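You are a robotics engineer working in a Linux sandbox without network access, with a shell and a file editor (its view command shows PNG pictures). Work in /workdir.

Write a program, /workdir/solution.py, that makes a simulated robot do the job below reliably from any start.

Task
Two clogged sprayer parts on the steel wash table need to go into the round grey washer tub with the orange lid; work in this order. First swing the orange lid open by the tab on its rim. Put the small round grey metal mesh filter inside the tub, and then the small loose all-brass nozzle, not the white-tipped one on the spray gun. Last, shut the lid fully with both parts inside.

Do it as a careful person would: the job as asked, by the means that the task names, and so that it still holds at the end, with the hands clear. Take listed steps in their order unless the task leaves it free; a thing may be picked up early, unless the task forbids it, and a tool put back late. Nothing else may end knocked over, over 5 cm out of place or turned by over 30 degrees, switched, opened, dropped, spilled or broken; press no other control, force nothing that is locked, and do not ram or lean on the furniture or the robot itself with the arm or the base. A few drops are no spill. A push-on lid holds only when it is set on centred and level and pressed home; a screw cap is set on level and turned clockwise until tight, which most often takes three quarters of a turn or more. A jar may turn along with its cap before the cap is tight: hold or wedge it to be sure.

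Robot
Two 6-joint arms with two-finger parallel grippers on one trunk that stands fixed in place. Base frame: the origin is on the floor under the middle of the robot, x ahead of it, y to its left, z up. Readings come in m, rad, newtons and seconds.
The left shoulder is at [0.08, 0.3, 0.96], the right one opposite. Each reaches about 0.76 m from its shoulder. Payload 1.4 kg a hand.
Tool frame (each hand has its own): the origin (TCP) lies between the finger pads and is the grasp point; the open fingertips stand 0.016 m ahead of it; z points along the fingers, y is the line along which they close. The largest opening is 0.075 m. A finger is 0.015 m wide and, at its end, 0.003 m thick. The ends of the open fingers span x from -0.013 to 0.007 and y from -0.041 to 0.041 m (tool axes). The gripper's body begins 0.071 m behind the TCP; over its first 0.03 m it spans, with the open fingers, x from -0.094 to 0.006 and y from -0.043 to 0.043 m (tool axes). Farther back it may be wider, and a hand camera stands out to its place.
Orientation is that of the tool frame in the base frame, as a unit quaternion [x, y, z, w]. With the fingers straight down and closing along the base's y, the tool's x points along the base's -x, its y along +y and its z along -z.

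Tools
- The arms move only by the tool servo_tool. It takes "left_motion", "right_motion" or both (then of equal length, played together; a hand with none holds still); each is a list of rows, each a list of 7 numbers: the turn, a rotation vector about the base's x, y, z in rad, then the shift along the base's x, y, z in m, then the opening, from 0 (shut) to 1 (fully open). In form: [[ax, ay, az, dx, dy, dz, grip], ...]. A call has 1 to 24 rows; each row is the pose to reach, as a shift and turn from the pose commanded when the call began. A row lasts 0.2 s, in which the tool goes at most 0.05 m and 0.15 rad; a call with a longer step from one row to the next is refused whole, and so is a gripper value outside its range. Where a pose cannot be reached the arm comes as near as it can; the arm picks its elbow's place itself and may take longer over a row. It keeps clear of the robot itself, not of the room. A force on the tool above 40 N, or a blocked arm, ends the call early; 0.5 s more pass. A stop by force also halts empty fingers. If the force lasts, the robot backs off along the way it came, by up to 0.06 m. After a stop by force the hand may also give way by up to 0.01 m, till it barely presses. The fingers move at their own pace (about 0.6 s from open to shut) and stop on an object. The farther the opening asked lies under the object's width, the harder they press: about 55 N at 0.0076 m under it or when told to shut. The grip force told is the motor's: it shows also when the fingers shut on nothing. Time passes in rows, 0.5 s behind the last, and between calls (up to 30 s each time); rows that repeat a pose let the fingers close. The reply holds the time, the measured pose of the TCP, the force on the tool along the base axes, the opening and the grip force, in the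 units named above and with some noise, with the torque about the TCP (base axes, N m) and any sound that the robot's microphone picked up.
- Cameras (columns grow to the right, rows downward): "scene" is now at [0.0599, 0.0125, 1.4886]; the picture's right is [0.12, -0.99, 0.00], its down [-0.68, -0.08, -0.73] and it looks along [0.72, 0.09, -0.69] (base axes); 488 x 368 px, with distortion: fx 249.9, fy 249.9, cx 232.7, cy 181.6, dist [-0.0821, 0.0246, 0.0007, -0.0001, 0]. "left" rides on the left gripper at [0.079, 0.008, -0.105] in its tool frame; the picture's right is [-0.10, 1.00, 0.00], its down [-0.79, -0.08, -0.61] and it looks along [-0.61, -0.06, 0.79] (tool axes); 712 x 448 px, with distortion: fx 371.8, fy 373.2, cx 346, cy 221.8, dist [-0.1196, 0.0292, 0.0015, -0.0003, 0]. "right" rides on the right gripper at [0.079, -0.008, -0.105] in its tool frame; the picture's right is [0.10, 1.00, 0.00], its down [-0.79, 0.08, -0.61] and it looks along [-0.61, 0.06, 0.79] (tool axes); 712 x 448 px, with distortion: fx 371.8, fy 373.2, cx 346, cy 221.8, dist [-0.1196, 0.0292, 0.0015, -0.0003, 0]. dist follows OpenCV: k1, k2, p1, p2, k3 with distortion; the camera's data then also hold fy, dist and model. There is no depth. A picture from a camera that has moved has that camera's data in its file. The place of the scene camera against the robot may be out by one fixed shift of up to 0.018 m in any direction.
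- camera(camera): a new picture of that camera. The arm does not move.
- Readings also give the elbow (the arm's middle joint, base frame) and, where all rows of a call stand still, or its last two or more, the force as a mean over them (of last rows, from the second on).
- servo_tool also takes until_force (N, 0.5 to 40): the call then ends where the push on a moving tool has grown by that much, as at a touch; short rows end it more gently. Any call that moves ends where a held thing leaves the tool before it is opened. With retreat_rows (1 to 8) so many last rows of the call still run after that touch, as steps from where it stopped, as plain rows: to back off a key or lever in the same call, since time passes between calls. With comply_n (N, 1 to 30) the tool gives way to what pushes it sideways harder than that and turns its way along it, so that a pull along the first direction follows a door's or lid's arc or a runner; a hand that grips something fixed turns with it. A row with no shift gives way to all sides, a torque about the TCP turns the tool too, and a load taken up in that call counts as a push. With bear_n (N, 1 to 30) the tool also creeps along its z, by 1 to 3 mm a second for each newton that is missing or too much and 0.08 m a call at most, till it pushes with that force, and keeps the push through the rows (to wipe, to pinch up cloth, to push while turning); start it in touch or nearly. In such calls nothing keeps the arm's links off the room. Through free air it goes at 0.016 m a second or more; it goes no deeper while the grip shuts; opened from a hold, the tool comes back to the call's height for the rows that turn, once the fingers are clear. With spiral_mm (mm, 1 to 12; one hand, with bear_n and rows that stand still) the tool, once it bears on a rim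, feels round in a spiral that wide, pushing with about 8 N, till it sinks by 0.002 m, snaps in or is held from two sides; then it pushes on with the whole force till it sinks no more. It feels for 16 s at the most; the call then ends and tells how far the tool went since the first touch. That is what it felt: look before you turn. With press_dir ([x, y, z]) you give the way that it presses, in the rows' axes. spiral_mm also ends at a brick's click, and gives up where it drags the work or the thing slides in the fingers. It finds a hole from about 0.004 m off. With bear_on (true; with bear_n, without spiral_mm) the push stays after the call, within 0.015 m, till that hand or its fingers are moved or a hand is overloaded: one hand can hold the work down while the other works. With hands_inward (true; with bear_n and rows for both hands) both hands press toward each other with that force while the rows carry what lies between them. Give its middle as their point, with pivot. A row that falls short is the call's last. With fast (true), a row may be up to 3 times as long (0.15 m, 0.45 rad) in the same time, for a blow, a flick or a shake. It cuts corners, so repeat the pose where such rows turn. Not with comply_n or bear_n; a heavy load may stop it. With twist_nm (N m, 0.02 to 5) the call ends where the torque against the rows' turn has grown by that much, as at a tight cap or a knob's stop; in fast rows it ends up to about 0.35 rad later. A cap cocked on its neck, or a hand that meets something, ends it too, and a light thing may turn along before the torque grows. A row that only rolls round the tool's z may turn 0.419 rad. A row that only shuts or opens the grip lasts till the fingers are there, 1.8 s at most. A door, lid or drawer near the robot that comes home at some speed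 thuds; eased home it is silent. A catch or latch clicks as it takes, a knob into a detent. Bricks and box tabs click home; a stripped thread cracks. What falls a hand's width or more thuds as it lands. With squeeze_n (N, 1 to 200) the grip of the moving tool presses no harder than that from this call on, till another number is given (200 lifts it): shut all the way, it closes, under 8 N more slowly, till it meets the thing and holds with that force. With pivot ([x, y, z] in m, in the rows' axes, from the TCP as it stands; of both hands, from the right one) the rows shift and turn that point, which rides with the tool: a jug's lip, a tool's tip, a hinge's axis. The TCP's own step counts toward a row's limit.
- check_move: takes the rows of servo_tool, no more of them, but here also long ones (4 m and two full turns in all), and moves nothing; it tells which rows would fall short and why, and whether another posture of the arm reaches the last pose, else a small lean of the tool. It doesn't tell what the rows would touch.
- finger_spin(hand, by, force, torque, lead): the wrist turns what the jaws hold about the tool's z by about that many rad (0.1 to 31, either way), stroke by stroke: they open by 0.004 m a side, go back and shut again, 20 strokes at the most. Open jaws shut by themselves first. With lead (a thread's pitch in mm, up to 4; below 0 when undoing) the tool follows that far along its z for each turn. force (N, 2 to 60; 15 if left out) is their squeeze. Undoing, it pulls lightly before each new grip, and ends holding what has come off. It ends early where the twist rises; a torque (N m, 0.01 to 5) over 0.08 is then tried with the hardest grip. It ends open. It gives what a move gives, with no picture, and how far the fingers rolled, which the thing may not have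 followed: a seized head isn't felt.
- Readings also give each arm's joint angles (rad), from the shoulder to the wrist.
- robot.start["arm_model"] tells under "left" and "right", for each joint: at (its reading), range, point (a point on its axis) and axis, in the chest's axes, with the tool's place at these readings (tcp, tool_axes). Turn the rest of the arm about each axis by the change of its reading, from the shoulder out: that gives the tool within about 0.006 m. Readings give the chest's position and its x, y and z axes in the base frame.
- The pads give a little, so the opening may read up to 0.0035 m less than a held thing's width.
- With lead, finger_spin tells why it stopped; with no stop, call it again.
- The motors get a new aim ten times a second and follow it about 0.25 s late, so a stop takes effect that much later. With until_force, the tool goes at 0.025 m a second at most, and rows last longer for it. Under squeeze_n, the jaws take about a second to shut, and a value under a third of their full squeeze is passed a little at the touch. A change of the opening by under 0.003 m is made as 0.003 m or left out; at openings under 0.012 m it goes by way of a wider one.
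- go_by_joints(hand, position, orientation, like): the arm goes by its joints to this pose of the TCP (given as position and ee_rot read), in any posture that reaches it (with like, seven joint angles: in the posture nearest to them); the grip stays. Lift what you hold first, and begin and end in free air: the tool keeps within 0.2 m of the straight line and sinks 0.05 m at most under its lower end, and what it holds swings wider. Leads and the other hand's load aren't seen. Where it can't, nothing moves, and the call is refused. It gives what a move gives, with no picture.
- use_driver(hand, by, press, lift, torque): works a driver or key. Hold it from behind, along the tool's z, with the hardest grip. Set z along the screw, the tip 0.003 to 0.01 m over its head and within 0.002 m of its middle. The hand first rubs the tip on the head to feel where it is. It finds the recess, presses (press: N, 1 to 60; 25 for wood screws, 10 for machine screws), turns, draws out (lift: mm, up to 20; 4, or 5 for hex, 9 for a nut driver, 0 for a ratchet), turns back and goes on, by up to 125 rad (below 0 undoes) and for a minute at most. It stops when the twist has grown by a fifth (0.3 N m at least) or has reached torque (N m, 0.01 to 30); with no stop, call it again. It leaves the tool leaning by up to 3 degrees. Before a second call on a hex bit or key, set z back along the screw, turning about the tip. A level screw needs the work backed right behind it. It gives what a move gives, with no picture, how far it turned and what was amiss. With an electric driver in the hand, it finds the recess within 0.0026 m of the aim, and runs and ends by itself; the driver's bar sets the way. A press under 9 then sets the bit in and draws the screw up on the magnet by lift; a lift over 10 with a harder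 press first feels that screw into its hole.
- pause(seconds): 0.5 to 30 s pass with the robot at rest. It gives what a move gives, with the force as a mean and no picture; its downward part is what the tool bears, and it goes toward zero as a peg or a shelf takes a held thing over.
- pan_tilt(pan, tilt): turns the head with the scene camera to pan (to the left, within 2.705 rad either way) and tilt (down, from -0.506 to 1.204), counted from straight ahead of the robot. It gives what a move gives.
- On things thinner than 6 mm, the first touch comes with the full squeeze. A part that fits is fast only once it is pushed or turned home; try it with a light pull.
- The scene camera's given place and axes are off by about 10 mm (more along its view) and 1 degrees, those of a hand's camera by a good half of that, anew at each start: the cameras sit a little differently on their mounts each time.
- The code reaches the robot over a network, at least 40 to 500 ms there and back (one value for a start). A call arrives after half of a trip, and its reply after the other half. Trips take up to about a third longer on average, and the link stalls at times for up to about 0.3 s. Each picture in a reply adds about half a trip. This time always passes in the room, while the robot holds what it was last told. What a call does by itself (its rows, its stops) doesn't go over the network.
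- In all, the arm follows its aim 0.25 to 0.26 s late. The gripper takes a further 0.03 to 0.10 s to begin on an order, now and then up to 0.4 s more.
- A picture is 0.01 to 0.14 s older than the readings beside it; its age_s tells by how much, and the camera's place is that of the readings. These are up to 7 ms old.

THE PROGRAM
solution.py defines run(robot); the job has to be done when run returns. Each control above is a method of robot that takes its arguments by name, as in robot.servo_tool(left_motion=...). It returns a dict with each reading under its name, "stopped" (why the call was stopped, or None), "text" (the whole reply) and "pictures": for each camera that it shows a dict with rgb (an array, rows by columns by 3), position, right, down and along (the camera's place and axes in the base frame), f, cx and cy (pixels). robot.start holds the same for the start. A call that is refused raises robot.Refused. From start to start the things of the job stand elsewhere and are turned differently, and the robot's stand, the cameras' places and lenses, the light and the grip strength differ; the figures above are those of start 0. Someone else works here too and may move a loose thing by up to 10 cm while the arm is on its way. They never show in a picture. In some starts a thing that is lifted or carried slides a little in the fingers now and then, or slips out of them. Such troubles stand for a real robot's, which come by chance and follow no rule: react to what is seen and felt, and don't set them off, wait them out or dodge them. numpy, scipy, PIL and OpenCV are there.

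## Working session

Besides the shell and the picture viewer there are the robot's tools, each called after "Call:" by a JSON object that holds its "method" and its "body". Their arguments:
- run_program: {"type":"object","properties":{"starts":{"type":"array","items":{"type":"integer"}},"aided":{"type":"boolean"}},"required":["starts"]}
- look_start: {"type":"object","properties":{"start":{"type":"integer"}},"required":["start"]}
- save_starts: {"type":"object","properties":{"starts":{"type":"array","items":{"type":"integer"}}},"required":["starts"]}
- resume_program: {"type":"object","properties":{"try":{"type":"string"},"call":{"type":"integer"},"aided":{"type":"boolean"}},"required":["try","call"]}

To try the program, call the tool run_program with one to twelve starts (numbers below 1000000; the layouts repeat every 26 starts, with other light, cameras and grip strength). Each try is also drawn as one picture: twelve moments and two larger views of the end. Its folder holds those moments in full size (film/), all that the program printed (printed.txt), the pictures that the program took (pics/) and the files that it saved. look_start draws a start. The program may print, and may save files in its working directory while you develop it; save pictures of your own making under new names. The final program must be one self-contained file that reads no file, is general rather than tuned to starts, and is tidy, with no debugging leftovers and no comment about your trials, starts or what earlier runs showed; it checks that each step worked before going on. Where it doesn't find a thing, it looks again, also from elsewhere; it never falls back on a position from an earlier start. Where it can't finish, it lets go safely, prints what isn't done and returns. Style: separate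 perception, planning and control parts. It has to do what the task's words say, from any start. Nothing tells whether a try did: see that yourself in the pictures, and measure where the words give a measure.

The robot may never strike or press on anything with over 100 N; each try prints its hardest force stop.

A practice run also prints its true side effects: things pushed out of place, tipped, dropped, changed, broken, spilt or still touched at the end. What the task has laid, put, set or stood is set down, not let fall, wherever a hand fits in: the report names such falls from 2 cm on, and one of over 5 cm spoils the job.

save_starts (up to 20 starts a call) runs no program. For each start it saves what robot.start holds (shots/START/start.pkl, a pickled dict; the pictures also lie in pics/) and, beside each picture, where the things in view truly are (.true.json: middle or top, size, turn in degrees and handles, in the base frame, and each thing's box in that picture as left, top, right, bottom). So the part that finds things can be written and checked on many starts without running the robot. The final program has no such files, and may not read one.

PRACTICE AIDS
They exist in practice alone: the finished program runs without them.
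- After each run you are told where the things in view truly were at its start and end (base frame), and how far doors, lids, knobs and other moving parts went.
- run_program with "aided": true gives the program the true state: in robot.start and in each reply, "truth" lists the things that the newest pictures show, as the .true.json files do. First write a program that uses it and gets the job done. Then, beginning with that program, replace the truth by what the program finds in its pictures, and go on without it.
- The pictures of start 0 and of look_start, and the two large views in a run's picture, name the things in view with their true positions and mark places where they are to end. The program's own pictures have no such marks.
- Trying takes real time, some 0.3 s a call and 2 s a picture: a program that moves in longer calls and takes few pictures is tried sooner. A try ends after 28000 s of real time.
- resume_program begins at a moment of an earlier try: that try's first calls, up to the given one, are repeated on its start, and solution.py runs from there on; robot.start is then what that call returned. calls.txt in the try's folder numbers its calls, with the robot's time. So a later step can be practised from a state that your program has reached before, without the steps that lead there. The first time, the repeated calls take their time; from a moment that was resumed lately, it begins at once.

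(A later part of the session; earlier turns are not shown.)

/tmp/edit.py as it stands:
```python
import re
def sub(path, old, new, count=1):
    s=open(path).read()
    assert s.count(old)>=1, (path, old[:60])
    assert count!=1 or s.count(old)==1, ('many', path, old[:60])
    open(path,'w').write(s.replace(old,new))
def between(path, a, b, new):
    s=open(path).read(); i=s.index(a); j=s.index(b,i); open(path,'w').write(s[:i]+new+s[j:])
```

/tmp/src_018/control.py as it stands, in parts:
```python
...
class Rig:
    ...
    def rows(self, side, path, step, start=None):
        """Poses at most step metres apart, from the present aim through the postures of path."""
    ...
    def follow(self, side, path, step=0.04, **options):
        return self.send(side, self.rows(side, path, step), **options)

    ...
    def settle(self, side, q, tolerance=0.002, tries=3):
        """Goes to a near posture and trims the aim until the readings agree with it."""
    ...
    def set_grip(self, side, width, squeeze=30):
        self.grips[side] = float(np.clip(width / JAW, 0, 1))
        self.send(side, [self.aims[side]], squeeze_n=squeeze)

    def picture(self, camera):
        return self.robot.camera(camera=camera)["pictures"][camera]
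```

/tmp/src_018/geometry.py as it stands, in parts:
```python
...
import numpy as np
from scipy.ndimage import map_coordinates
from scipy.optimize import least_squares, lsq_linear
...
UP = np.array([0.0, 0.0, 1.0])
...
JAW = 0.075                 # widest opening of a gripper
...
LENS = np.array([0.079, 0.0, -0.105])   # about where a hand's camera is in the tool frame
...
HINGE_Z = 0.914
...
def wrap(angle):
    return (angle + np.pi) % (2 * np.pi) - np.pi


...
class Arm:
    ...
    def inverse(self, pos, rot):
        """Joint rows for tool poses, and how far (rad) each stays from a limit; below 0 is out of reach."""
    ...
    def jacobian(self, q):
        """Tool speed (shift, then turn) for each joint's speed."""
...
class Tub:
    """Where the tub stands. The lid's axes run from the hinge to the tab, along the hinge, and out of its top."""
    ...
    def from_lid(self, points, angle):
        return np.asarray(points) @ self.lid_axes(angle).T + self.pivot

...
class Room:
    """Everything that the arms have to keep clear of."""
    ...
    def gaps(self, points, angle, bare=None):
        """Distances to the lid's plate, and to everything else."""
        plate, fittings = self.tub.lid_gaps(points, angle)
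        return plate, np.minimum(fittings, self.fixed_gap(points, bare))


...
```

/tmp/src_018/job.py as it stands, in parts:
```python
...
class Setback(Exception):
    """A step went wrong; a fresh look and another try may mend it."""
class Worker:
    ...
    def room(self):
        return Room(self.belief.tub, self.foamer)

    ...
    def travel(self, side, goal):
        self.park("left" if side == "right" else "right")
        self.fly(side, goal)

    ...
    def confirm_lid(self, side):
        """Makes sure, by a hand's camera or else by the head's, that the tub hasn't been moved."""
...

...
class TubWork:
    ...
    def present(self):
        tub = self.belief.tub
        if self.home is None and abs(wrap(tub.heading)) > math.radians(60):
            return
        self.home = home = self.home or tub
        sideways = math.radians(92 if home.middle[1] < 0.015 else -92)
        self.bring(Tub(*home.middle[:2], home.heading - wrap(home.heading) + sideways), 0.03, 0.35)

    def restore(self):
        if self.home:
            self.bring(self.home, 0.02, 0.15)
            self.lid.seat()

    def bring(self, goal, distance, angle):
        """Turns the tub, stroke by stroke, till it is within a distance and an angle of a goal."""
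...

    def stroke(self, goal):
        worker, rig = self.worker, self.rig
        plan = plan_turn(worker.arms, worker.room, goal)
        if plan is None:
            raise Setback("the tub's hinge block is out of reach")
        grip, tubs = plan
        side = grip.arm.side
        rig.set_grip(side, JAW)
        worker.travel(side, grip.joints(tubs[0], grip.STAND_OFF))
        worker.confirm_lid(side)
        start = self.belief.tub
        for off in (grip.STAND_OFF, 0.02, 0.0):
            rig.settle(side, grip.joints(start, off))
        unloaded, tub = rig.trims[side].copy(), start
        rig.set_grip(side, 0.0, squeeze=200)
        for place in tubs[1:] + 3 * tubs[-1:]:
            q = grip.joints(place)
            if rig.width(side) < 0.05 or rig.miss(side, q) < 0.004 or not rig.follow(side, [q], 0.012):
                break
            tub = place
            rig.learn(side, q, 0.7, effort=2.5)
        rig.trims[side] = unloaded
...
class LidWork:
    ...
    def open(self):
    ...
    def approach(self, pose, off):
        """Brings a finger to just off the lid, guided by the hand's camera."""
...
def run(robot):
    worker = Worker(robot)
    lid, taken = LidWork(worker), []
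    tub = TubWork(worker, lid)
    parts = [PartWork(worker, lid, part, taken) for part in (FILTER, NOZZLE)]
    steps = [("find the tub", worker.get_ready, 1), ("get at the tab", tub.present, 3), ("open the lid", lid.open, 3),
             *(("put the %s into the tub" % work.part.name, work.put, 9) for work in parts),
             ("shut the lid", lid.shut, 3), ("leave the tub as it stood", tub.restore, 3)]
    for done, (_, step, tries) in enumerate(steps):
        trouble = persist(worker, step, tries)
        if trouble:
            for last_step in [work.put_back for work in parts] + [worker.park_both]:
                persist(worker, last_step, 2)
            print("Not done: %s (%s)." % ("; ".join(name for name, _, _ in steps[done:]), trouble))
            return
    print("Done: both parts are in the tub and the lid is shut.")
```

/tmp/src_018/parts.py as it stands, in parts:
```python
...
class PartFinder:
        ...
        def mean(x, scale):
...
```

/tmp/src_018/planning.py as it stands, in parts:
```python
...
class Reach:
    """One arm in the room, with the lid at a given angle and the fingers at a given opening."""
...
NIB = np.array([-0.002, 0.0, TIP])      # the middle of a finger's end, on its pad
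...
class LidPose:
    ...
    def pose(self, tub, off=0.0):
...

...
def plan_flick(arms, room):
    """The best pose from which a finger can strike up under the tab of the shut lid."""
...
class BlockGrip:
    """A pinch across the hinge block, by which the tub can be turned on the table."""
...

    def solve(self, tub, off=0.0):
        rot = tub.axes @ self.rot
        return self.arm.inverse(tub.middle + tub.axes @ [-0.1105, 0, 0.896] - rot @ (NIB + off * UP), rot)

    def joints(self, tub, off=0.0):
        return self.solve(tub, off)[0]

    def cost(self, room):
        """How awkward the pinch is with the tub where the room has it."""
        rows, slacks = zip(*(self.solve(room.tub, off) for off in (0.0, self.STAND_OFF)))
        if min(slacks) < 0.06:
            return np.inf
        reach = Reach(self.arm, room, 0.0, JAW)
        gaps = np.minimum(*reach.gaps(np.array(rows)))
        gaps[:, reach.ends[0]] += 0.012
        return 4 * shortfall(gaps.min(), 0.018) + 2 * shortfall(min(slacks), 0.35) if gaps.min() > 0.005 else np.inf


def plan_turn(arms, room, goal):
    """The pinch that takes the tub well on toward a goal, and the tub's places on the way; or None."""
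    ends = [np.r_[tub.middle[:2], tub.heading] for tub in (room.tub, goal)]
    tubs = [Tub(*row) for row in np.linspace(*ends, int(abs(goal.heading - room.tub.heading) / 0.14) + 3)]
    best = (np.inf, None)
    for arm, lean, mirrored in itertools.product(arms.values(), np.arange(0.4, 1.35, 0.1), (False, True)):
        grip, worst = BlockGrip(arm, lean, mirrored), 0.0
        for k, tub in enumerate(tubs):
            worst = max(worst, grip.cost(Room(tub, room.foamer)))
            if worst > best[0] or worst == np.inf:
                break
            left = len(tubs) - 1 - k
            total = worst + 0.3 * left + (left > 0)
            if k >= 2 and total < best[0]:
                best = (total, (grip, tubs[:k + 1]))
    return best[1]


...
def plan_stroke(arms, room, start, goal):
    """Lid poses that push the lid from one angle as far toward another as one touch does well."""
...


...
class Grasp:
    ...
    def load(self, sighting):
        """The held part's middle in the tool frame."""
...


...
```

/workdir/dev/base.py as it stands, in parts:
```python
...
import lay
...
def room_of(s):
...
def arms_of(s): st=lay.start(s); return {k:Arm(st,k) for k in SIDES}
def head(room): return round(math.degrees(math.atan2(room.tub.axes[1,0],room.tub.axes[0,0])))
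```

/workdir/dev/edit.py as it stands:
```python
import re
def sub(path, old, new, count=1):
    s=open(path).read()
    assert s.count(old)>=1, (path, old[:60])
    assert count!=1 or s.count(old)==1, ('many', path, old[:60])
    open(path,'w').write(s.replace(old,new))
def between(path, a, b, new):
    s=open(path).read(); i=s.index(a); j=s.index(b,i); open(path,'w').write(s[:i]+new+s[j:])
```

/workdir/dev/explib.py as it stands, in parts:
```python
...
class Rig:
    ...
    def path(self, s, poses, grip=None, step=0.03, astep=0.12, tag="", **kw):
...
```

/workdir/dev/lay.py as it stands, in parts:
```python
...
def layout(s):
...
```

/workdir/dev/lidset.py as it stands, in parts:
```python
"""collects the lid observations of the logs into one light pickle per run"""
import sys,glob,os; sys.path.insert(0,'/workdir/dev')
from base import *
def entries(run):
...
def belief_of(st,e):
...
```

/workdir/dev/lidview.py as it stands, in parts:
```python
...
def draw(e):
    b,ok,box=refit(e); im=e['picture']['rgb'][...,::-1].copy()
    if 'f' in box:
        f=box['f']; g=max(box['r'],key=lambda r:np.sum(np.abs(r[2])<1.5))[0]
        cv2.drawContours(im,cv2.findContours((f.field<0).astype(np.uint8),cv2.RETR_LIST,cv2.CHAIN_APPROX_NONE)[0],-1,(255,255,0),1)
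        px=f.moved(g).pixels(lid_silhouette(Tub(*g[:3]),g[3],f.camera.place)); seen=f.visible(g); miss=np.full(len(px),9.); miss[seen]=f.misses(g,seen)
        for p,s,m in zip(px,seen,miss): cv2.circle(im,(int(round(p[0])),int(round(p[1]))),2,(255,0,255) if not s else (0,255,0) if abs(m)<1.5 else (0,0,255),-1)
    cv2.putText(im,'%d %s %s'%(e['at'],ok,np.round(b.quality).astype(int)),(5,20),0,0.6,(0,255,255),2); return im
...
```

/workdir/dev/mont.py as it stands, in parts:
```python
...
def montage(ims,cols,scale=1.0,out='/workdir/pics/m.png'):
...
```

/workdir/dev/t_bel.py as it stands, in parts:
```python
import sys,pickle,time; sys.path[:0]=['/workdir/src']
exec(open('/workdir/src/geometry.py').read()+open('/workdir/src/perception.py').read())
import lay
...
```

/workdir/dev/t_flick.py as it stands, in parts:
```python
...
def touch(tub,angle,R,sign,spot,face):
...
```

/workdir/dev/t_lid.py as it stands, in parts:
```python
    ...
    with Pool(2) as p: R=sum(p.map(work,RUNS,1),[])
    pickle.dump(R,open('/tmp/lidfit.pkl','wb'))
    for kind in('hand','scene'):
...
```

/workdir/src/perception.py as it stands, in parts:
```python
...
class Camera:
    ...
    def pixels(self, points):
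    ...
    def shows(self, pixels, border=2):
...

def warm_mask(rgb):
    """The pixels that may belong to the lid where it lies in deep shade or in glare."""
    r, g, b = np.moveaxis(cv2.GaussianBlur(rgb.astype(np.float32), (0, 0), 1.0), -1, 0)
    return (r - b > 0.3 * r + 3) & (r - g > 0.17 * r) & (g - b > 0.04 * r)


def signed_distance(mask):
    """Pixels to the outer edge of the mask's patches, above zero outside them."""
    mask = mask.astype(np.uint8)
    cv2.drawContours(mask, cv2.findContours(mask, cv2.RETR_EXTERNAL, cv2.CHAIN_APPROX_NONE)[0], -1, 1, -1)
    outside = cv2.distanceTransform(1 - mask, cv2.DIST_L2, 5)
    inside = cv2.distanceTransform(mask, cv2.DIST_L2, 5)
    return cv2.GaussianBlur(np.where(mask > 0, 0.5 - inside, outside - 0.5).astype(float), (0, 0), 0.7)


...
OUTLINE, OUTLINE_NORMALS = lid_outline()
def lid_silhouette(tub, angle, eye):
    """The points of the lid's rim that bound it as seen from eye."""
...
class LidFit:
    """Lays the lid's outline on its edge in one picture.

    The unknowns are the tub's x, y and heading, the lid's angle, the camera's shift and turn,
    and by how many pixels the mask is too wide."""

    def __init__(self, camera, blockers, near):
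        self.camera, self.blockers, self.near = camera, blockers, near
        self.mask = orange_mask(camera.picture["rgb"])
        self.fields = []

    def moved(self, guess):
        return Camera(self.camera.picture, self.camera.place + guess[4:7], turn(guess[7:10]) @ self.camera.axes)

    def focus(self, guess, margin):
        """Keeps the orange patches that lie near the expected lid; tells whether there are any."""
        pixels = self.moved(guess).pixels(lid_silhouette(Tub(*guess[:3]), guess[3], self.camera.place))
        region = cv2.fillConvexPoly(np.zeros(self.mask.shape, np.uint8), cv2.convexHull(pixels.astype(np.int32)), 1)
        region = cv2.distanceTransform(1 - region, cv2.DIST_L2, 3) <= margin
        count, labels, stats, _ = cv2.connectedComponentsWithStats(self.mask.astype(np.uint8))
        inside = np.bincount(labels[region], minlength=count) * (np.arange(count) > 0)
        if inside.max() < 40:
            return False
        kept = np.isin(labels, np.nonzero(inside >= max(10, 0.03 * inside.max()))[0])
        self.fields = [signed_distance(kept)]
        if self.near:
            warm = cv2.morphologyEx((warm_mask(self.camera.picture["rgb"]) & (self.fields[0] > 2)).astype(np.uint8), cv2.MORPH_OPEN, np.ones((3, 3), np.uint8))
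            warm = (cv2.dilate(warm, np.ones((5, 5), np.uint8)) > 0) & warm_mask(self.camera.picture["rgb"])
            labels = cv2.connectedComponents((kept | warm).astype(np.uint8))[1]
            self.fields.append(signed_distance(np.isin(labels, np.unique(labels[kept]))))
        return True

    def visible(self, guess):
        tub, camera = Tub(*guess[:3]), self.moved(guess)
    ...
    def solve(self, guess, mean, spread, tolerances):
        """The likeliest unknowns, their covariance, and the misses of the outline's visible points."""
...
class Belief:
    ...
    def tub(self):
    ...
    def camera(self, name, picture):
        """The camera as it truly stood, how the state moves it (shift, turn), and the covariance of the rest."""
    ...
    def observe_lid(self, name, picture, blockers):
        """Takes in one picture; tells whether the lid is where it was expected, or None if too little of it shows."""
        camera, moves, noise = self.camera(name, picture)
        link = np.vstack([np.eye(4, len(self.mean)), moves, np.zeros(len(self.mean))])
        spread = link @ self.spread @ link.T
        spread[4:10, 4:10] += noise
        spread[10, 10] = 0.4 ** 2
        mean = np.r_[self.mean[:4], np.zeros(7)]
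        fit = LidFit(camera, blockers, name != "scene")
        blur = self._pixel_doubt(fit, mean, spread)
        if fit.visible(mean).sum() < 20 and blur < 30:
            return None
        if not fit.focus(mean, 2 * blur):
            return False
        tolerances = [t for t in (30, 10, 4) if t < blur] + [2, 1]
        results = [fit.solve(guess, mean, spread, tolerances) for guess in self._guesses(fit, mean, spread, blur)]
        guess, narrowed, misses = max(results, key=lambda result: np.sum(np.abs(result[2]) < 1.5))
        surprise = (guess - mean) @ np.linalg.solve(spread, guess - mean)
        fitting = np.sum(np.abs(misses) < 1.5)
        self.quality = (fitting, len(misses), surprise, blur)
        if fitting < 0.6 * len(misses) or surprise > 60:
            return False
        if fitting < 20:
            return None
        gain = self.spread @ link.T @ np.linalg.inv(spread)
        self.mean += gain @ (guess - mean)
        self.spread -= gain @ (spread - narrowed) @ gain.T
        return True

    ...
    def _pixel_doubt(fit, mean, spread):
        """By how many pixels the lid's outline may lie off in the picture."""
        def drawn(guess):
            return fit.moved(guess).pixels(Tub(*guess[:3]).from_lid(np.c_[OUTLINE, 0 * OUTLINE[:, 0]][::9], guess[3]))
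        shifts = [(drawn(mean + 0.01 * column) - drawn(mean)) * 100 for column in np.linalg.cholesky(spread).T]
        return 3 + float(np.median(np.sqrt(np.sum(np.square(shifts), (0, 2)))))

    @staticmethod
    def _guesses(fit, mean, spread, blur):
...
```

```bash
cd /workdir && cat > dev/t_fail.py <<'EOF'
import sys; sys.path.insert(0,'/workdir/dev')
from lidset import *
from mont import montage
R=pickle.load(open('/tmp/lidfit.pkl','rb')); want=eval('lambda r:'+sys.argv[1]); R=[r for r in R if want(r)]; print(len(R)); R=R[int(sys.argv[2]):][:20]
ims=[]
for r in R:
    st,E=entries(r['run']); e=next(e for e in E if e['n']==r['n'] and e['cam']==r['cam'])
    B=belief_of(st,e); cam=B.camera(e['cam'],e['picture'])[0]
    im=e['picture']['rgb'][...,::-1].copy()
    fit=LidFit(cam,e['blockers'],True); g=np.r_[B.mean[:4],np.zeros(7)]; fit.focus(g,30)
    for f,c in zip(fit.fields[::-1],((255,0,0),(255,255,255))): im[np.abs(f)<0.9]=c
    if r['ok']:
        B.mean=r['after']; cam=B.camera(e['cam'],e['picture'])[0]; fit=LidFit(cam,e['blockers'],True); g=np.r_[B.mean[:4],np.zeros(7)]
    seen=fit.visible(g); px=cam.pixels(lid_silhouette(B.tub,B.angle,cam.place))
    for p,s in zip(px,seen): cv2.circle(im,tuple(int(v) for v in np.clip(p,-999,9999)),3 if s else 1,(0,255,0) if s else (255,0,255),-1)
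    cv2.putText(im,f"{r['run'][1:3]}/{r['run'].split('start')[1]} {e['n']} {np.round(r['q']).astype(int)}",(5,430),0,1,(0,255,255),2); ims.append(im)
montage(ims,4,0.55)
EOF
python3 dev/t_fail.py "r['ok'] is False" 17
```

```text
37
```

View /workdir/pics/m.png

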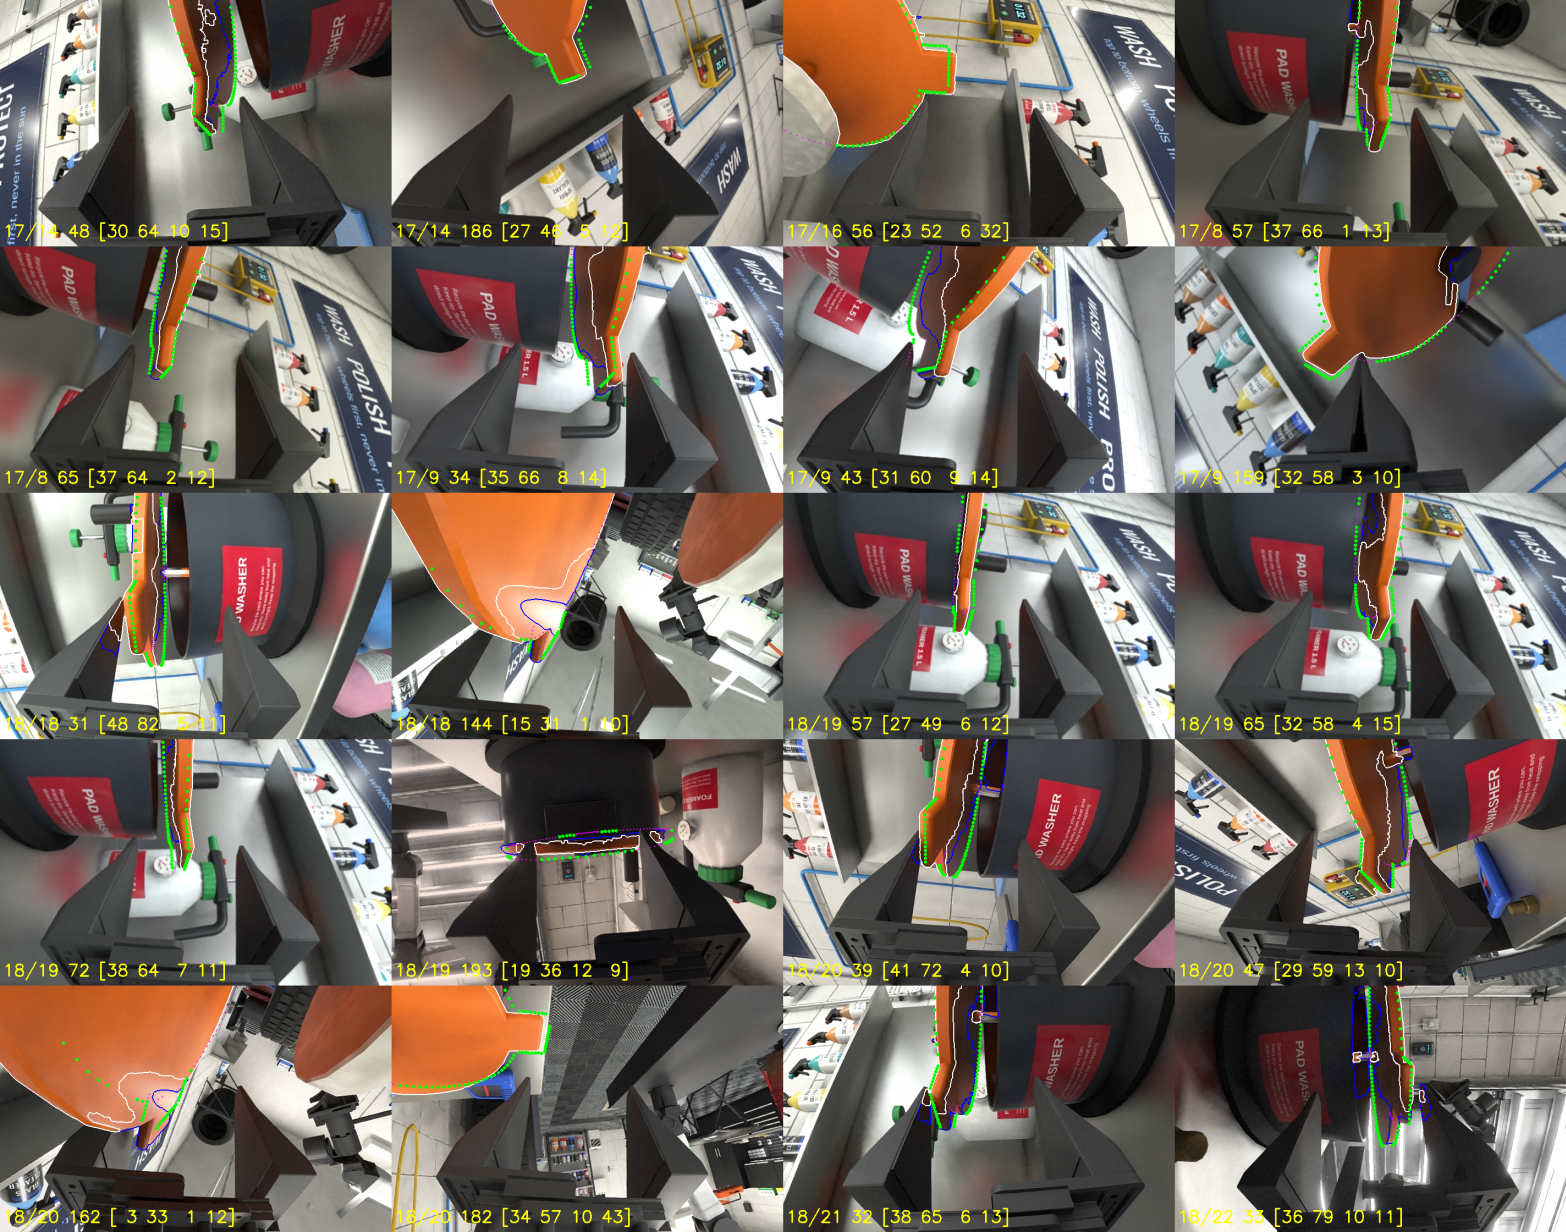

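```bash
cd /workdir && cat > /tmp/e.py <<'EOF'
import sys; sys.path.insert(0,'/workdir/dev')
from edit import *
P='/workdir/src/perception.py'
sub(P,'''        guess, narrowed, misses = max(results, key=lambda result: np.sum(np.abs(result[2]) < 1.5))
''','''        close = 2.5 if fit.near else 1.5
        guess, narrowed, misses = max(results, key=lambda result: np.sum(np.abs(result[2]) < close))
''')
sub(P,'fitting = np.sum(np.abs(misses) < 1.5)','fitting = np.sum(np.abs(misses) < close)')
sub(P,'''        def drawn(guess):
            return fit.moved(guess).pixels(Tub(*guess[:3]).from_lid(np.c_[OUTLINE, 0 * OUTLINE[:, 0]][::9], guess[3]))
        shifts = [(drawn(mean + 0.01 * column) - drawn(mean)) * 100 for column in np.linalg.cholesky(spread).T]
        return 3 + float(np.median(np.sqrt(np.sum(np.square(shifts), (0, 2)))))
''','''        def drawn(guess):
            return fit.moved(guess).pixels(Tub(*guess[:3]).from_lid(np.c_[OUTLINE, 0 * OUTLINE[:, 0]], guess[3]))
        shifts = [(drawn(mean + 0.01 * column) - drawn(mean)) * 100 for column in np.linalg.cholesky(spread).T]
        doubts, shown = np.sqrt(np.sum(np.square(shifts), (0, 2))), fit.camera.shows(drawn(mean))
        return 3 + float(np.median(doubts[shown] if shown.any() else doubts))
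''')
sub(P,'tolerances = [t for t in (30, 10, 4) if t < blur] + [2, 1]','tolerances = [t for t in (30, 10, 4) if t < 1.5 * blur] + [2, 1]')
EOF
python3 /tmp/e.py && time python3 dev/t_lid.py && python3 dev/t_fail.py "r['ok'] is not True and r['old'] is not None or r['ok'] and r['q'][2]>13" 0
```

```text
hand 383 {(True, True): 266, (True, None): 2, (False, True): 71, (False, False): 14, (None, True): 1, (None, None): 29}
  share 0.895 surprise med 3.3 p95 9.1 rms [7.06 4.42 0.89 0.49] max [17.2 13.8  3.4  2.9] t 0.14
scene 267 {(True, True): 267}
  share 0.984 surprise med 0.4 p95 2.8 rms [7.59 4.59 0.82 0.46] max [19.  18.7  2.5  1.2] t 0.12
22
real	0m44.917s
user	1m23.385s
sys	0m2.507s
```

View /workdir/pics/m.png

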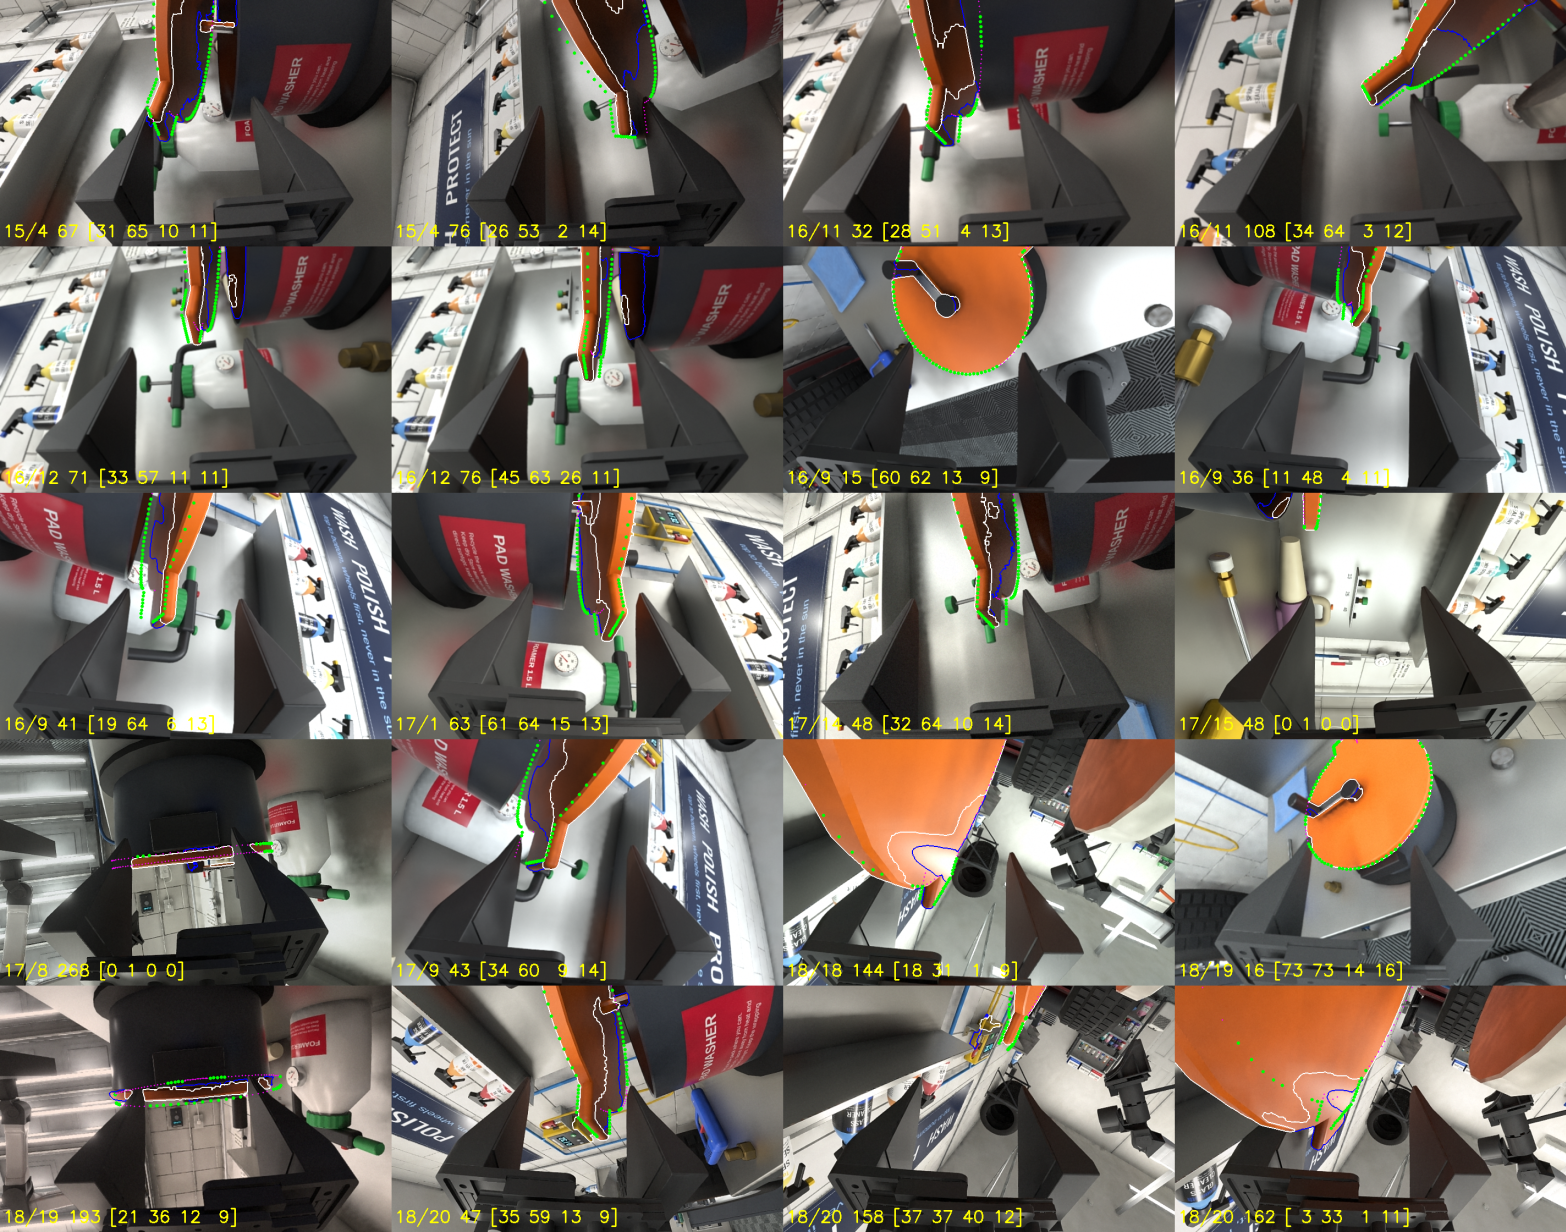

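```bash
cd /workdir && cat dev/lay.py; cat > /tmp/t.py <<'EOF'
import sys; sys.path.insert(0,'/workdir/dev')
from base import *
for s in range(26):
    T=lay.layout(s); r=room_of(s); c=r.tub.middle
    rel=lambda n:(np.array(T[n]['centre'][:2])-c[:2]).round(3) if n in T else None
    print(s,c[:2].round(3),head(r),'edge %.2f'%(r.foamer[0]-0.45),'foamer',r.foamer.round(2),rel('foam cannon mesh filter'),rel('clogged brass nozzle'))
EOF
python3 /tmp/t.py
```

```text
import json,pickle,numpy as np,math
def layout(s):
    T={}
    for c in ['scene','left','right']:
        try:
            for t in json.load(open(f'/workdir/shots/{s}/pics/000_{c}.true.json'))['things']: T[t['name']]=t
        except Exception as e: pass
    return T
def start(s): return pickle.load(open(f'/workdir/shots/{s}/start.pkl','rb'))
if __name__=='__main__':
    for s in range(26):
        T=layout(s); l=T['pad washer lid']; h=np.array(l['handles'][0]); p=np.array(l['pivot']); u=(h-p)[:2]/np.linalg.norm((h-p)[:2]); c=p[:2]+0.116*u
        g=lambda n: np.round(T[n]['centre'][:2],2).tolist() if n in T else None
        print(s,'c',c.round(3),'tab %4.0f'%math.degrees(math.atan2(u[1],u[0])),'filt',g('foam cannon mesh filter'),'noz',g('clogged brass nozzle'),'foamer',[g(n) for n in T if 'foamer' in n][:1],'white',g('forty degree nozzle'),'blow',g('air blow gun'))
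0 [ 0.575 -0.028] -178 edge 0.42 foamer [ 0.87 -0.1 ] [-0.02  -0.181] None
1 [0.523 0.067] 15 edge 0.37 foamer [0.82 0.  ] [-0.088 -0.191] [-0.054  0.197]
2 [0.512 0.054] -3 edge 0.37 foamer [0.82 0.  ] [-0.096 -0.202] [-0.064  0.155]
3 [ 0.561 -0.017] 100 edge 0.42 foamer [ 0.87 -0.05] [-0.124 -0.244] [-0.098  0.183]
4 [ 0.534 -0.078] 1 edge 0.32 foamer [ 0.77 -0.1 ] [-0.193 -0.294] [-0.042  0.258]
5 [0.484 0.021] 93 edge 0.37 foamer [0.82 0.  ] [-0.095 -0.292] [-0.046  0.24 ]
6 [0.523 0.021] -151 edge 0.37 foamer [0.82 0.  ] [-0.124 -0.202] [-0.094  0.272]
7 [0.534 0.03 ] -92 edge 0.37 foamer [ 0.82 -0.05] [-0.106 -0.244] [-0.143  0.204]
8 [0.493 0.161] -1 edge 0.37 foamer [0.82 0.05] [-0.013 -0.249] [0.03  0.175]
9 [ 0.608 -0.003] -78 edge 0.42 foamer [0.87 0.  ] [-0.158 -0.24 ] [-0.011  0.267]
10 [0.585 0.041] 80 edge 0.37 foamer [0.82 0.  ] [-0.185 -0.32 ] [-0.094  0.177]
11 [ 0.579 -0.033] 80 edge 0.37 foamer [ 0.82 -0.05] [-0.167 -0.138] [-0.107  0.182]
12 [ 0.544 -0.021] 0 edge 0.42 foamer [0.87 0.  ] [-0.098 -0.207] None
13 [ 0.549 -0.007] -90 edge 0.32 foamer [ 0.77 -0.05] [-0.179 -0.119] [-0.207  0.235]
14 [0.592 0.005] 94 edge 0.42 foamer [0.87 0.  ] [-0.138 -0.169] [-0.123  0.159]
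15 [ 0.557 -0.046] -172 edge 0.37 foamer [ 0.82 -0.05] [-0.146 -0.234] [-0.138  0.217]
16 [0.481 0.018] -106 edge 0.32 foamer [ 0.77 -0.05] [-0.062 -0.191] [-0.019  0.194]
17 [ 0.601 -0.067] -168 edge 0.42 foamer [ 0.87 -0.05] [-0.144 -0.242] None
18 [ 0.518 -0.075] 180 edge 0.37 foamer [ 0.82 -0.1 ] [-0.015 -0.191] [-0.047  0.169]
19 [0.581 0.038] -1 edge 0.42 foamer [0.87 0.  ] None None
20 [0.539 0.011] 176 edge 0.37 foamer [ 0.82 -0.05] [-0.078 -0.203] [-0.131  0.196]
21 [ 0.536 -0.004] 96 edge 0.37 foamer [ 0.82 -0.05] [-0.15  -0.232] None
22 [0.53  0.036] 99 edge 0.32 foamer [0.77 0.  ] [-0.195 -0.194] [-0.034  0.183]
23 [ 0.572 -0.049] -97 edge 0.42 foamer [ 0.87 -0.05] [-0.137 -0.275] [-0.02   0.273]
24 [0.549 0.094] 79 edge 0.37 foamer [0.82 0.05] [-0.16  -0.271] [0.011 0.211]
25 [ 0.54  -0.026] 176 edge 0.32 foamer [ 0.77 -0.1 ] None [-0.173  0.178]
```

```bash
cd /workdir && cat > /tmp/e.py <<'EOF'
import sys; sys.path.insert(0,'/workdir/dev')
from edit import *
P='/workdir/src/perception.py'
between(P,'def warm_mask(rgb):','def signed_distance','''def with_shade_and_glare(rgb, mask):
    """Widens a mask of the lid by the dull and the pale orange patches that adjoin it."""
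    r, g, b = np.moveaxis(cv2.GaussianBlur(rgb.astype(np.float32), (0, 0), 1.0), -1, 0)
    warm = (r - b > 0.3 * r + 3) & (r - g > 0.17 * r) & (g - b > 0.04 * r)
    patches = binary_opening(warm & ~binary_dilation(mask, iterations=2), np.ones((3, 3)))
    return binary_propagation(mask, mask=mask | (warm & binary_dilation(patches, np.ones((5, 5)))))


''')
between(P,'        if self.near:\n            warm','        return True\n\n    def visible','''        if self.near:
            self.fields.append(signed_distance(with_shade_and_glare(self.camera.picture["rgb"], kept)))
''')
sub(P,'''    and by how many pixels the mask is too wide."""
''','''    and by how many pixels the mask is too wide. From near by, shade and glare give the lid a second edge."""
''')
sub('/workdir/src/geometry.py','from scipy.ndimage import map_coordinates','from scipy.ndimage import binary_dilation, binary_opening, binary_propagation, map_coordinates')
P='/workdir/src/planning.py'
sub(P,'''    def solve(self, tub, off=0.0):
        rot = tub.axes @ self.rot
        return self.arm.inverse(tub.middle + tub.axes @ [-0.1105, 0, 0.896] - rot @ (NIB + off * UP), rot)

    def joints(self, tub, off=0.0):
        return self.solve(tub, off)[0]
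''','''    def pose(self, tub, off):
        rot = tub.axes @ self.rot
        return tub.middle + tub.axes @ [-0.1105, 0, 0.896] - rot @ (NIB + off * UP), rot

    def joints(self, tub, off=0.0):
        return self.arm.inverse(*self.pose(tub, off))[0]

    def lookout(self, tub):
        """The posture before the pinch, high enough for the camera to see the lid's top, and its slack."""
        pos, rot = self.pose(tub, self.STAND_OFF)
        return self.arm.inverse(pos + max(HINGE_Z + 0.06 - (pos + rot @ LENS)[2], 0) * UP, rot)
''')
sub(P,'zip(*(self.solve(room.tub, off) for off in (0.0, self.STAND_OFF)))','zip(*(self.arm.inverse(*self.pose(room.tub, off)) for off in (0.0, self.STAND_OFF)))')
sub(P,'''        grip, worst = BlockGrip(arm, lean, mirrored), 0.0
''','''        grip = BlockGrip(arm, lean, mirrored)
        worst = 0.0 if grip.lookout(tubs[0])[1] > 0.03 else np.inf
''')
P='/workdir/src/job.py'
between(P,'        self.home = home = self.home or tub','    def restore','''        self.home = home = self.home or tub
        x, y = home.middle[:2]
        nearer = np.clip(x - max(0.545, self.worker.edge + 0.13), 0, 0.035)
        sideways = math.radians(92 if y < 0.015 else -92)
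        self.bring(Tub(x - nearer, y, home.heading - wrap(home.heading) + sideways), 0.03, 0.35)

''')
between(P,'''        rig.set_grip(side, JAW)
        worker.travel(side, grip.joints(tubs[0], grip.STAND_OFF))''','''        unloaded, tub = rig''','''        start = self.approach(grip)
''')
sub(P,'''    def stroke(self, goal):
        worker, rig''','''    def approach(self, grip):
        """Puts the open fingers round the hinge block; returns the tub as it was seen on the way."""
        worker, rig, side = self.worker, self.rig, grip.arm.side
        rig.set_grip(side, JAW)
        worker.travel(side, grip.lookout(self.belief.tub)[0])
        worker.confirm_lid(side)
        tub = self.belief.tub
        rig.settle(side, grip.joints(tub, grip.STAND_OFF))
        rig.settle(side, grip.joints(tub, 0.02))
        free = rig.trims[side].copy()
        if rig.settle(side, grip.joints(tub), tries=2) > 0.009:
            rig.trims[side] = free
            rig.follow(side, [grip.joints(tub, grip.STAND_OFF)], 0.015)
            raise Setback("a finger ran into the tub's hinge block")
        return tub

    def stroke(self, goal):
        worker, rig''')
sub(P,'("get at the tab", tub.present, 3)','("get at the tab", tub.present, 4)')
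sub(P,'tub.restore, 3)','tub.restore, 5)')
EOF
python3 /tmp/e.py && python3 dev/t_lid.py; cat > /tmp/t.py <<'EOF'
import sys; sys.path.insert(0,'/workdir/dev')
from base import *
for s in (1,2,4,8,12,19):
    r=room_of(s); arms=arms_of(s); home=r.tub; x,y=home.middle[:2]; edge=r.foamer[0]-0.45
    nearer=np.clip(x-max(0.545,edge+0.13),0,0.035); goal=Tub(x-nearer,y,math.radians(92 if y<0.015 else -92))
    out=[]
    for a,b in ((home,goal),(goal,home),(Tub(x-nearer+0.02,y,goal.heading),home),(Tub(x-nearer+0.04,y,goal.heading),home)):
        p=plan_turn(arms,Room(a,r.foamer),b)
        out.append(p and '%s %s %.0f>%.0f c %.1f look %.2f'%(p[0].arm.side[0],p[0].rot[2].round(1),p[1][0].heading*57.3,p[1][-1].heading*57.3,p[0].cost(Room(a,r.foamer)),p[0].lookout(a)[1]))
    print(s,out)
print(arms['left'].limits)
EOF
python3 /tmp/t.py
```

```text
hand 383 {(True, True): 266, (True, None): 2, (False, True): 72, (False, False): 13, (None, True): 1, (None, None): 29}
  share 0.895 surprise med 3.2 p95 9.3 rms [7.07 4.42 0.89 0.49] max [17.2 13.8  3.4  2.9] t 0.19
scene 267 {(True, True): 267}
  share 0.984 surprise med 0.4 p95 2.8 rms [7.59 4.59 0.82 0.46] max [19.  18.7  2.5  1.2] t 0.13
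1 ['l [-0.8  0.  -0.5] 15>-85 c 0.0 look 0.60', 'l [ 0.6  0.  -0.8] -92>-71 c 1.1 look 0.10', None, None]
2 ['l [-0.7  0.  -0.7] -3>-92 c 0.1 look 0.84', 'l [-0.6  0.  -0.8] -92>-3 c 0.8 look 0.10', 'l [ 0.7  0.  -0.7] -92>-71 c 1.2 look 0.08', None]
4 ['r [-0.8  0.  -0.6] 1>85 c 0.0 look 0.87', None, None, None]
8 ['l [-0.7  0.  -0.7] -1>-78 c 0.1 look 0.73', None, None, None]
12 ['r [-0.8  0.  -0.5] 0>85 c 0.0 look 0.79', 'r [ 0.8  0.  -0.6] 92>78 c 0.9 look 0.12', None, None]
19 ['l [-0.8  0.  -0.5] -1>-85 c 0.0 look 0.79', None, None, None]
[[-2.58309  3.01942]
 [-1.53589  2.05949]
 [ 0.03491  3.05433]
 [-1.53589  1.53589]
 [ 0.03491  3.10669]
 [-2.05949  2.05949]]
```

```bash
cd /workdir && cat > /tmp/e.py <<'EOF'
import sys; sys.path.insert(0,'/workdir/dev')
from edit import *
P='/workdir/src/planning.py'
between(P,'    def lookout(self, tub):','    def cost(self, room):','''    def lookout(self, tub):
        """The posture before the pinch, raised from the shoulder till the camera sees the lid's top."""
        (pos, rot), q = self.pose(tub, self.STAND_OFF), self.joints(tub, self.STAND_OFF)
        q[1] += max(HINGE_Z + 0.06 - (pos + rot @ LENS)[2], 0) / self.arm.jacobian(q)[2, 1]
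        return q

''')
sub(P,'''        grip = BlockGrip(arm, lean, mirrored)
        worst = 0.0 if grip.lookout(tubs[0])[1] > 0.03 else np.inf
''','''        grip, worst = BlockGrip(arm, lean, mirrored), 0.0
''')
sub('/workdir/src/job.py','grip.lookout(self.belief.tub)[0]','grip.lookout(self.belief.tub)')
EOF
python3 /tmp/e.py; sed -i "s/p\[0\].lookout(a)\[1\]/p[0].lookout(a)[1]-p[0].joints(a,0.04)[1]/" /tmp/t.py; python3 /tmp/t.py
```

```text
1 ['l [-0.8  0.  -0.5] 15>-85 c 0.0 look -0.16', 'l [ 0.6  0.  -0.8] -92>-71 c 1.1 look 0.00', None, None]
2 ['l [-0.7  0.  -0.7] -3>-92 c 0.1 look -0.07', 'l [-0.7  0.  -0.7] -92>-3 c 0.8 look -0.05', 'l [ 0.7  0.  -0.7] -92>-71 c 1.2 look 0.00', None]
4 ['r [-0.8  0.  -0.6] 1>85 c 0.0 look -0.11', None, None, None]
8 ['l [-0.7  0.  -0.7] -1>-78 c 0.1 look -0.08', None, None, None]
12 ['r [-0.8  0.  -0.5] 0>85 c 0.0 look -0.15', 'r [ 0.8  0.  -0.6] 92>78 c 0.9 look 0.00', None, None]
19 ['l [-0.8  0.  -0.5] -1>-85 c 0.0 look -0.14', None, None, None]
[[-2.58309  3.01942]
 [-1.53589  2.05949]
 [ 0.03491  3.05433]
 [-1.53589  1.53589]
 [ 0.03491  3.10669]
 [-2.05949  2.05949]]
```

```bash
cd /workdir && cat > /tmp/t.py <<'EOF'
import sys; sys.path.insert(0,'/workdir/dev')
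from base import *
for s in (4,8,19):
    r=room_of(s); arms=arms_of(s); home=r.tub; x,y=home.middle[:2]; edge=r.foamer[0]-0.45
    nearer=np.clip(x-max(0.545,edge+0.13),0,0.035); sg=1 if y<0.015 else -1; arm=arms['right' if sg>0 else 'left']
    print('layout',s,x-nearer,y)
    for h in (60,70,80,90,100):
        room=Room(Tub(x-nearer,y,math.radians(sg*h)),r.foamer); line=[]
        for m in (False,True):
            for lean in np.arange(0.2,1.35,0.1):
                g=BlockGrip(arm,lean,m); rows,sl=zip(*(arm.inverse(*g.pose(room.tub,o)) for o in (0,0.04)))
                reach=Reach(arm,room,0,JAW); gaps=np.minimum(*reach.gaps(np.array(rows))); gaps[:,reach.ends[0]]+=0.012
                k=np.argmin(sl); q=rows[k]; j=np.argmin(np.minimum(q-arm.limits[:,0],arm.limits[:,1]-q))
                line.append('%3.0f/%-3.0f%s'%(min(sl)*100,gaps.min()*1000,j if min(sl)<0.2 else ' '))
            line.append('\n    ')
        print('%3d'%h,' '.join(line).rstrip())
EOF
python3 /tmp/t.py
```

```text
layout 4 0.5339841573339879 -0.07808290649034731
 60  27/9     40/9     53/10    60/12    66/14    72/15    77/16    79/16    69/17    60/16    50/0     42/-15  
     -20/12 5 -18/13 5 -16/14 5 -15/15 5 -14/16 5 -15/16 5 -16/16 5 -19/17 5 -23/12 5 -30/3  5 -40/-7 5 -54/-155
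 70  18/9  3  29/9     39/10    49/12    56/14    60/15    64/16    68/16    58/17    48/16    38/1     28/-15  
       2/12 5   5/13 5   7/14 5   9/15 5  11/16 5  12/16 5  12/16 5  11/17 5   9/12 5   5/3  5  -2/-7 5 -15/-155
 80   5/9  3  14/9  3  22/10    29/12    35/14    40/15    44/16    47/16    49/17    44/16    34/1     24/-15  
      20/12 3  26/13    29/14    31/15    34/16    36/16    39/16    41/17    43/12    44/3     34/-7    24/-15
 90 -22/9  3 -12/9  3  -4/10 3   0/12 3   3/14 3   4/15 3   4/16 3   2/16 3  -2/17 3 -10/16 3 -24/1  3 -48/-153 
      -1/12 3   3/13 3   7/14 3   9/15 3  10/16 3  10/16 3   9/16 3   6/17 3   1/12 3  -7/3  3 -20/-7 3 -45/-153
100 -55/8  3 -54/9  3 -54/9  3 -56/9  3 -59/11 3 -65/10 3 -72/9  3 -82/9  3 -95/8  3 -111/8  3 -130/-6 3 -152/-213 
     -50/10 3 -51/11 3 -53/11 3 -57/11 3 -63/10 3 -70/2  3 -79/3  3 -90/8  3 -104/8  3 -121/0  3 -141/-8 3 -164/-293
layout 8 0.49298415733398787 0.16108290649034732
 60  36/9     44/9     52/10    59/12    66/14    72/15    78/16    67/16    57/17    46/16    35/0     25/-15  
       3/12 5   6/13 5  10/14 5  13/15 5  15/16 5  17/16 5  19/16 5  20/17 5  19/12 5  18/3  5  13/-7 5   4/-155
 70  29/9     35/9     40/10    44/12    48/14    51/15    53/16    54/16    51/17    42/16    31/0     14/-155 
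      24/12    28/13    31/14    35/15    39/16    42/16    46/16    49/17    53/12    44/3     34/-7    24/-15
 80  21/9     24/9     26/10    27/12    28/14    27/15    25/16    22/16    16/17 3   8/16 3  -7/0  5 -27/-155 
      25/12    28/13    30/14    31/15    31/16    30/16    28/16    25/17    20/12    13/3  3   3/-7 3 -12/-183
 90  11/9  3  10/9  3   9/10 3   7/12 3   4/14 3  -0/15 3  -6/16 3 -14/16 3 -24/17 3 -37/16 3 -54/0  3 -76/-153 
      12/12 3  11/13 3  10/14 3   8/15 3   5/16 3   0/16 3  -5/16 3 -12/17 3 -21/12 3 -33/3  3 -49/-7 3 -77/-323
100  -2/9  3  -7/9  3 -13/10 3 -21/12 3 -33/14 3 -47/15 3 -53/16 3 -59/16 3 -67/15 3 -80/9  3 -100/-3 3 -119/-183 
      -8/12 3 -15/13 3 -24/14 3 -37/15 3 -40/16 3 -44/16 3 -49/16 3 -65/13 3 -83/9  3 -101/1  3 -120/-133 -139/-373
layout 19 0.55 0.038082906490347304
 60  18/9  3  35/9     46/10    54/12    61/14    68/15    74/16    79/16    76/17    68/16    60/0     52/-15  
     -29/12 5 -27/13 5 -26/14 5 -26/15 5 -26/16 5 -27/16 5 -29/17 5 -32/17 5 -37/12 5 -45/3  5 -54/-7 5 -66/-155
 70   5/9  3  22/9     36/10    44/12    50/14    56/15    61/16    66/16    63/17    53/16    43/0     34/-15  
      -7/12 5  -4/13 5  -3/14 5  -1/15 5  -1/16 5  -1/16 5  -2/17 5  -4/17 5  -8/12 5 -14/3  5 -23/-7 5 -38/-155
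 80 -17/9  3   1/9  3  16/10 3  26/12    35/14    40/15    44/16    48/16    51/17    45/16    35/0     24/-15  
      14/12 5  17/13 5  19/14 5  21/15    23/16    25/16    25/17    26/17    25/12    24/3     20/-7 5  12/-155
 90 -61/8  3 -43/9  3 -27/10 3 -15/12 3  -9/14 3   1/15 3   6/16 3   8/16 3   8/17 3   4/16 3  -3/0  3 -20/-153 
     -20/12 3 -11/13 3  -0/14 3   6/15 3  10/16 3  13/16 3  14/17 3  14/17 3  12/12 3   8/3  3  -1/-7 3 -18/-153
100 -111/2  3 -105/4  3 -100/6  3 -97/8  3 -95/8  3 -96/9  3 -99/9  3 -104/8  3 -113/8  3 -126/8  3 -144/-8 3 -167/-223 
     -92/6  3 -89/8  3 -87/8  3 -86/8  3 -88/9  3 -91/9  3 -97/8  3 -105/8  3 -116/8  3 -131/-1 3 -150/-9 3 -175/-223
```

```bash
cd /workdir && cat > /tmp/t.py <<'EOF'
import sys; sys.path.insert(0,'/workdir/dev')
from base import *
from multiprocessing import Pool
def f(a):
    s,h=a
    r=room_of(s); arms=arms_of(s); home=r.tub; x,y=home.middle[:2]; edge=r.foamer[0]-0.45
    nearer=np.clip(x-max(0.53,edge+0.13),0,0.035); sg=1 if y<0.015 else -1
    room=Room(Tub(x-nearer,y,math.radians(sg*h)),r.foamer)
    fl=plan_flick(arms,room); op=plan_stroke(arms,room,0.1,room.tub.wide); sh=plan_stroke(arms,room,room.tub.wide,0.04)
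    d=lambda P:P and '%s%d c%.1f>%.0f'%(P[0].touch.arm.side[0],P[0].touch.finger,P[-1].cost,P[-1].angle*57.3)
    return '%d h%d flick %s open %s shut %s'%(s,h,fl and round(fl.cost,1),d(op),d(sh))
with Pool(2) as p: print('\n'.join(p.map(f,[(s,h) for s in (1,2,4,8,12,19) for h in (62,70,78,86)])))
EOF
time python3 /tmp/t.py
```

```text
1 h62 flick 0.3 open r-1 c3.7>91 shut l1 c1.4>2
1 h70 flick 0.2 open r-1 c3.7>91 shut l1 c1.3>2
1 h78 flick 0.2 open r-1 c3.7>91 shut l1 c1.3>2
1 h86 flick 0.2 open r-1 c3.7>90 shut l1 c1.5>2
2 h62 flick 0.3 open r-1 c4.0>91 shut l1 c1.4>2
2 h70 flick 0.2 open r-1 c3.9>91 shut l1 c1.3>2
2 h78 flick 0.2 open r-1 c3.7>91 shut l1 c1.3>2
2 h86 flick 0.2 open r-1 c3.7>90 shut l1 c1.5>2
4 h62 flick 0.3 open l1 c3.7>91 shut r-1 c1.5>2
4 h70 flick 0.2 open l1 c3.5>91 shut r-1 c1.4>2
4 h78 flick 0.2 open l1 c3.5>91 shut r-1 c1.4>2
4 h86 flick 0.2 open l1 c3.6>90 shut r-1 c1.4>2
8 h62 flick 0.2 open r-1 c3.5>91 shut l1 c1.3>2
8 h70 flick 0.2 open r-1 c3.7>91 shut l1 c1.5>2
8 h78 flick 0.2 open r-1 c3.8>91 shut l1 c1.6>2
8 h86 flick 0.1 open r-1 c3.9>90 shut l1 c1.9>2
12 h62 flick 0.3 open l1 c3.7>91 shut r0 c2.0>2
12 h70 flick 0.3 open l1 c3.7>91 shut r0 c1.9>2
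12 h78 flick 0.2 open l1 c3.5>91 shut r-1 c1.6>2
12 h86 flick 0.2 open l1 c3.5>90 shut r-1 c1.8>2
19 h62 flick 0.3 open r-1 c3.8>91 shut l1 c2.0>2
19 h70 flick 0.3 open r-1 c3.8>91 shut l0 c1.8>2
19 h78 flick 0.2 open r-1 c3.7>91 shut l1 c1.7>2
19 h86 flick 0.2 open r-1 c3.7>90 shut l1 c1.4>2
real	2m24.799s
user	4m25.387s
sys	0m13.838s
```

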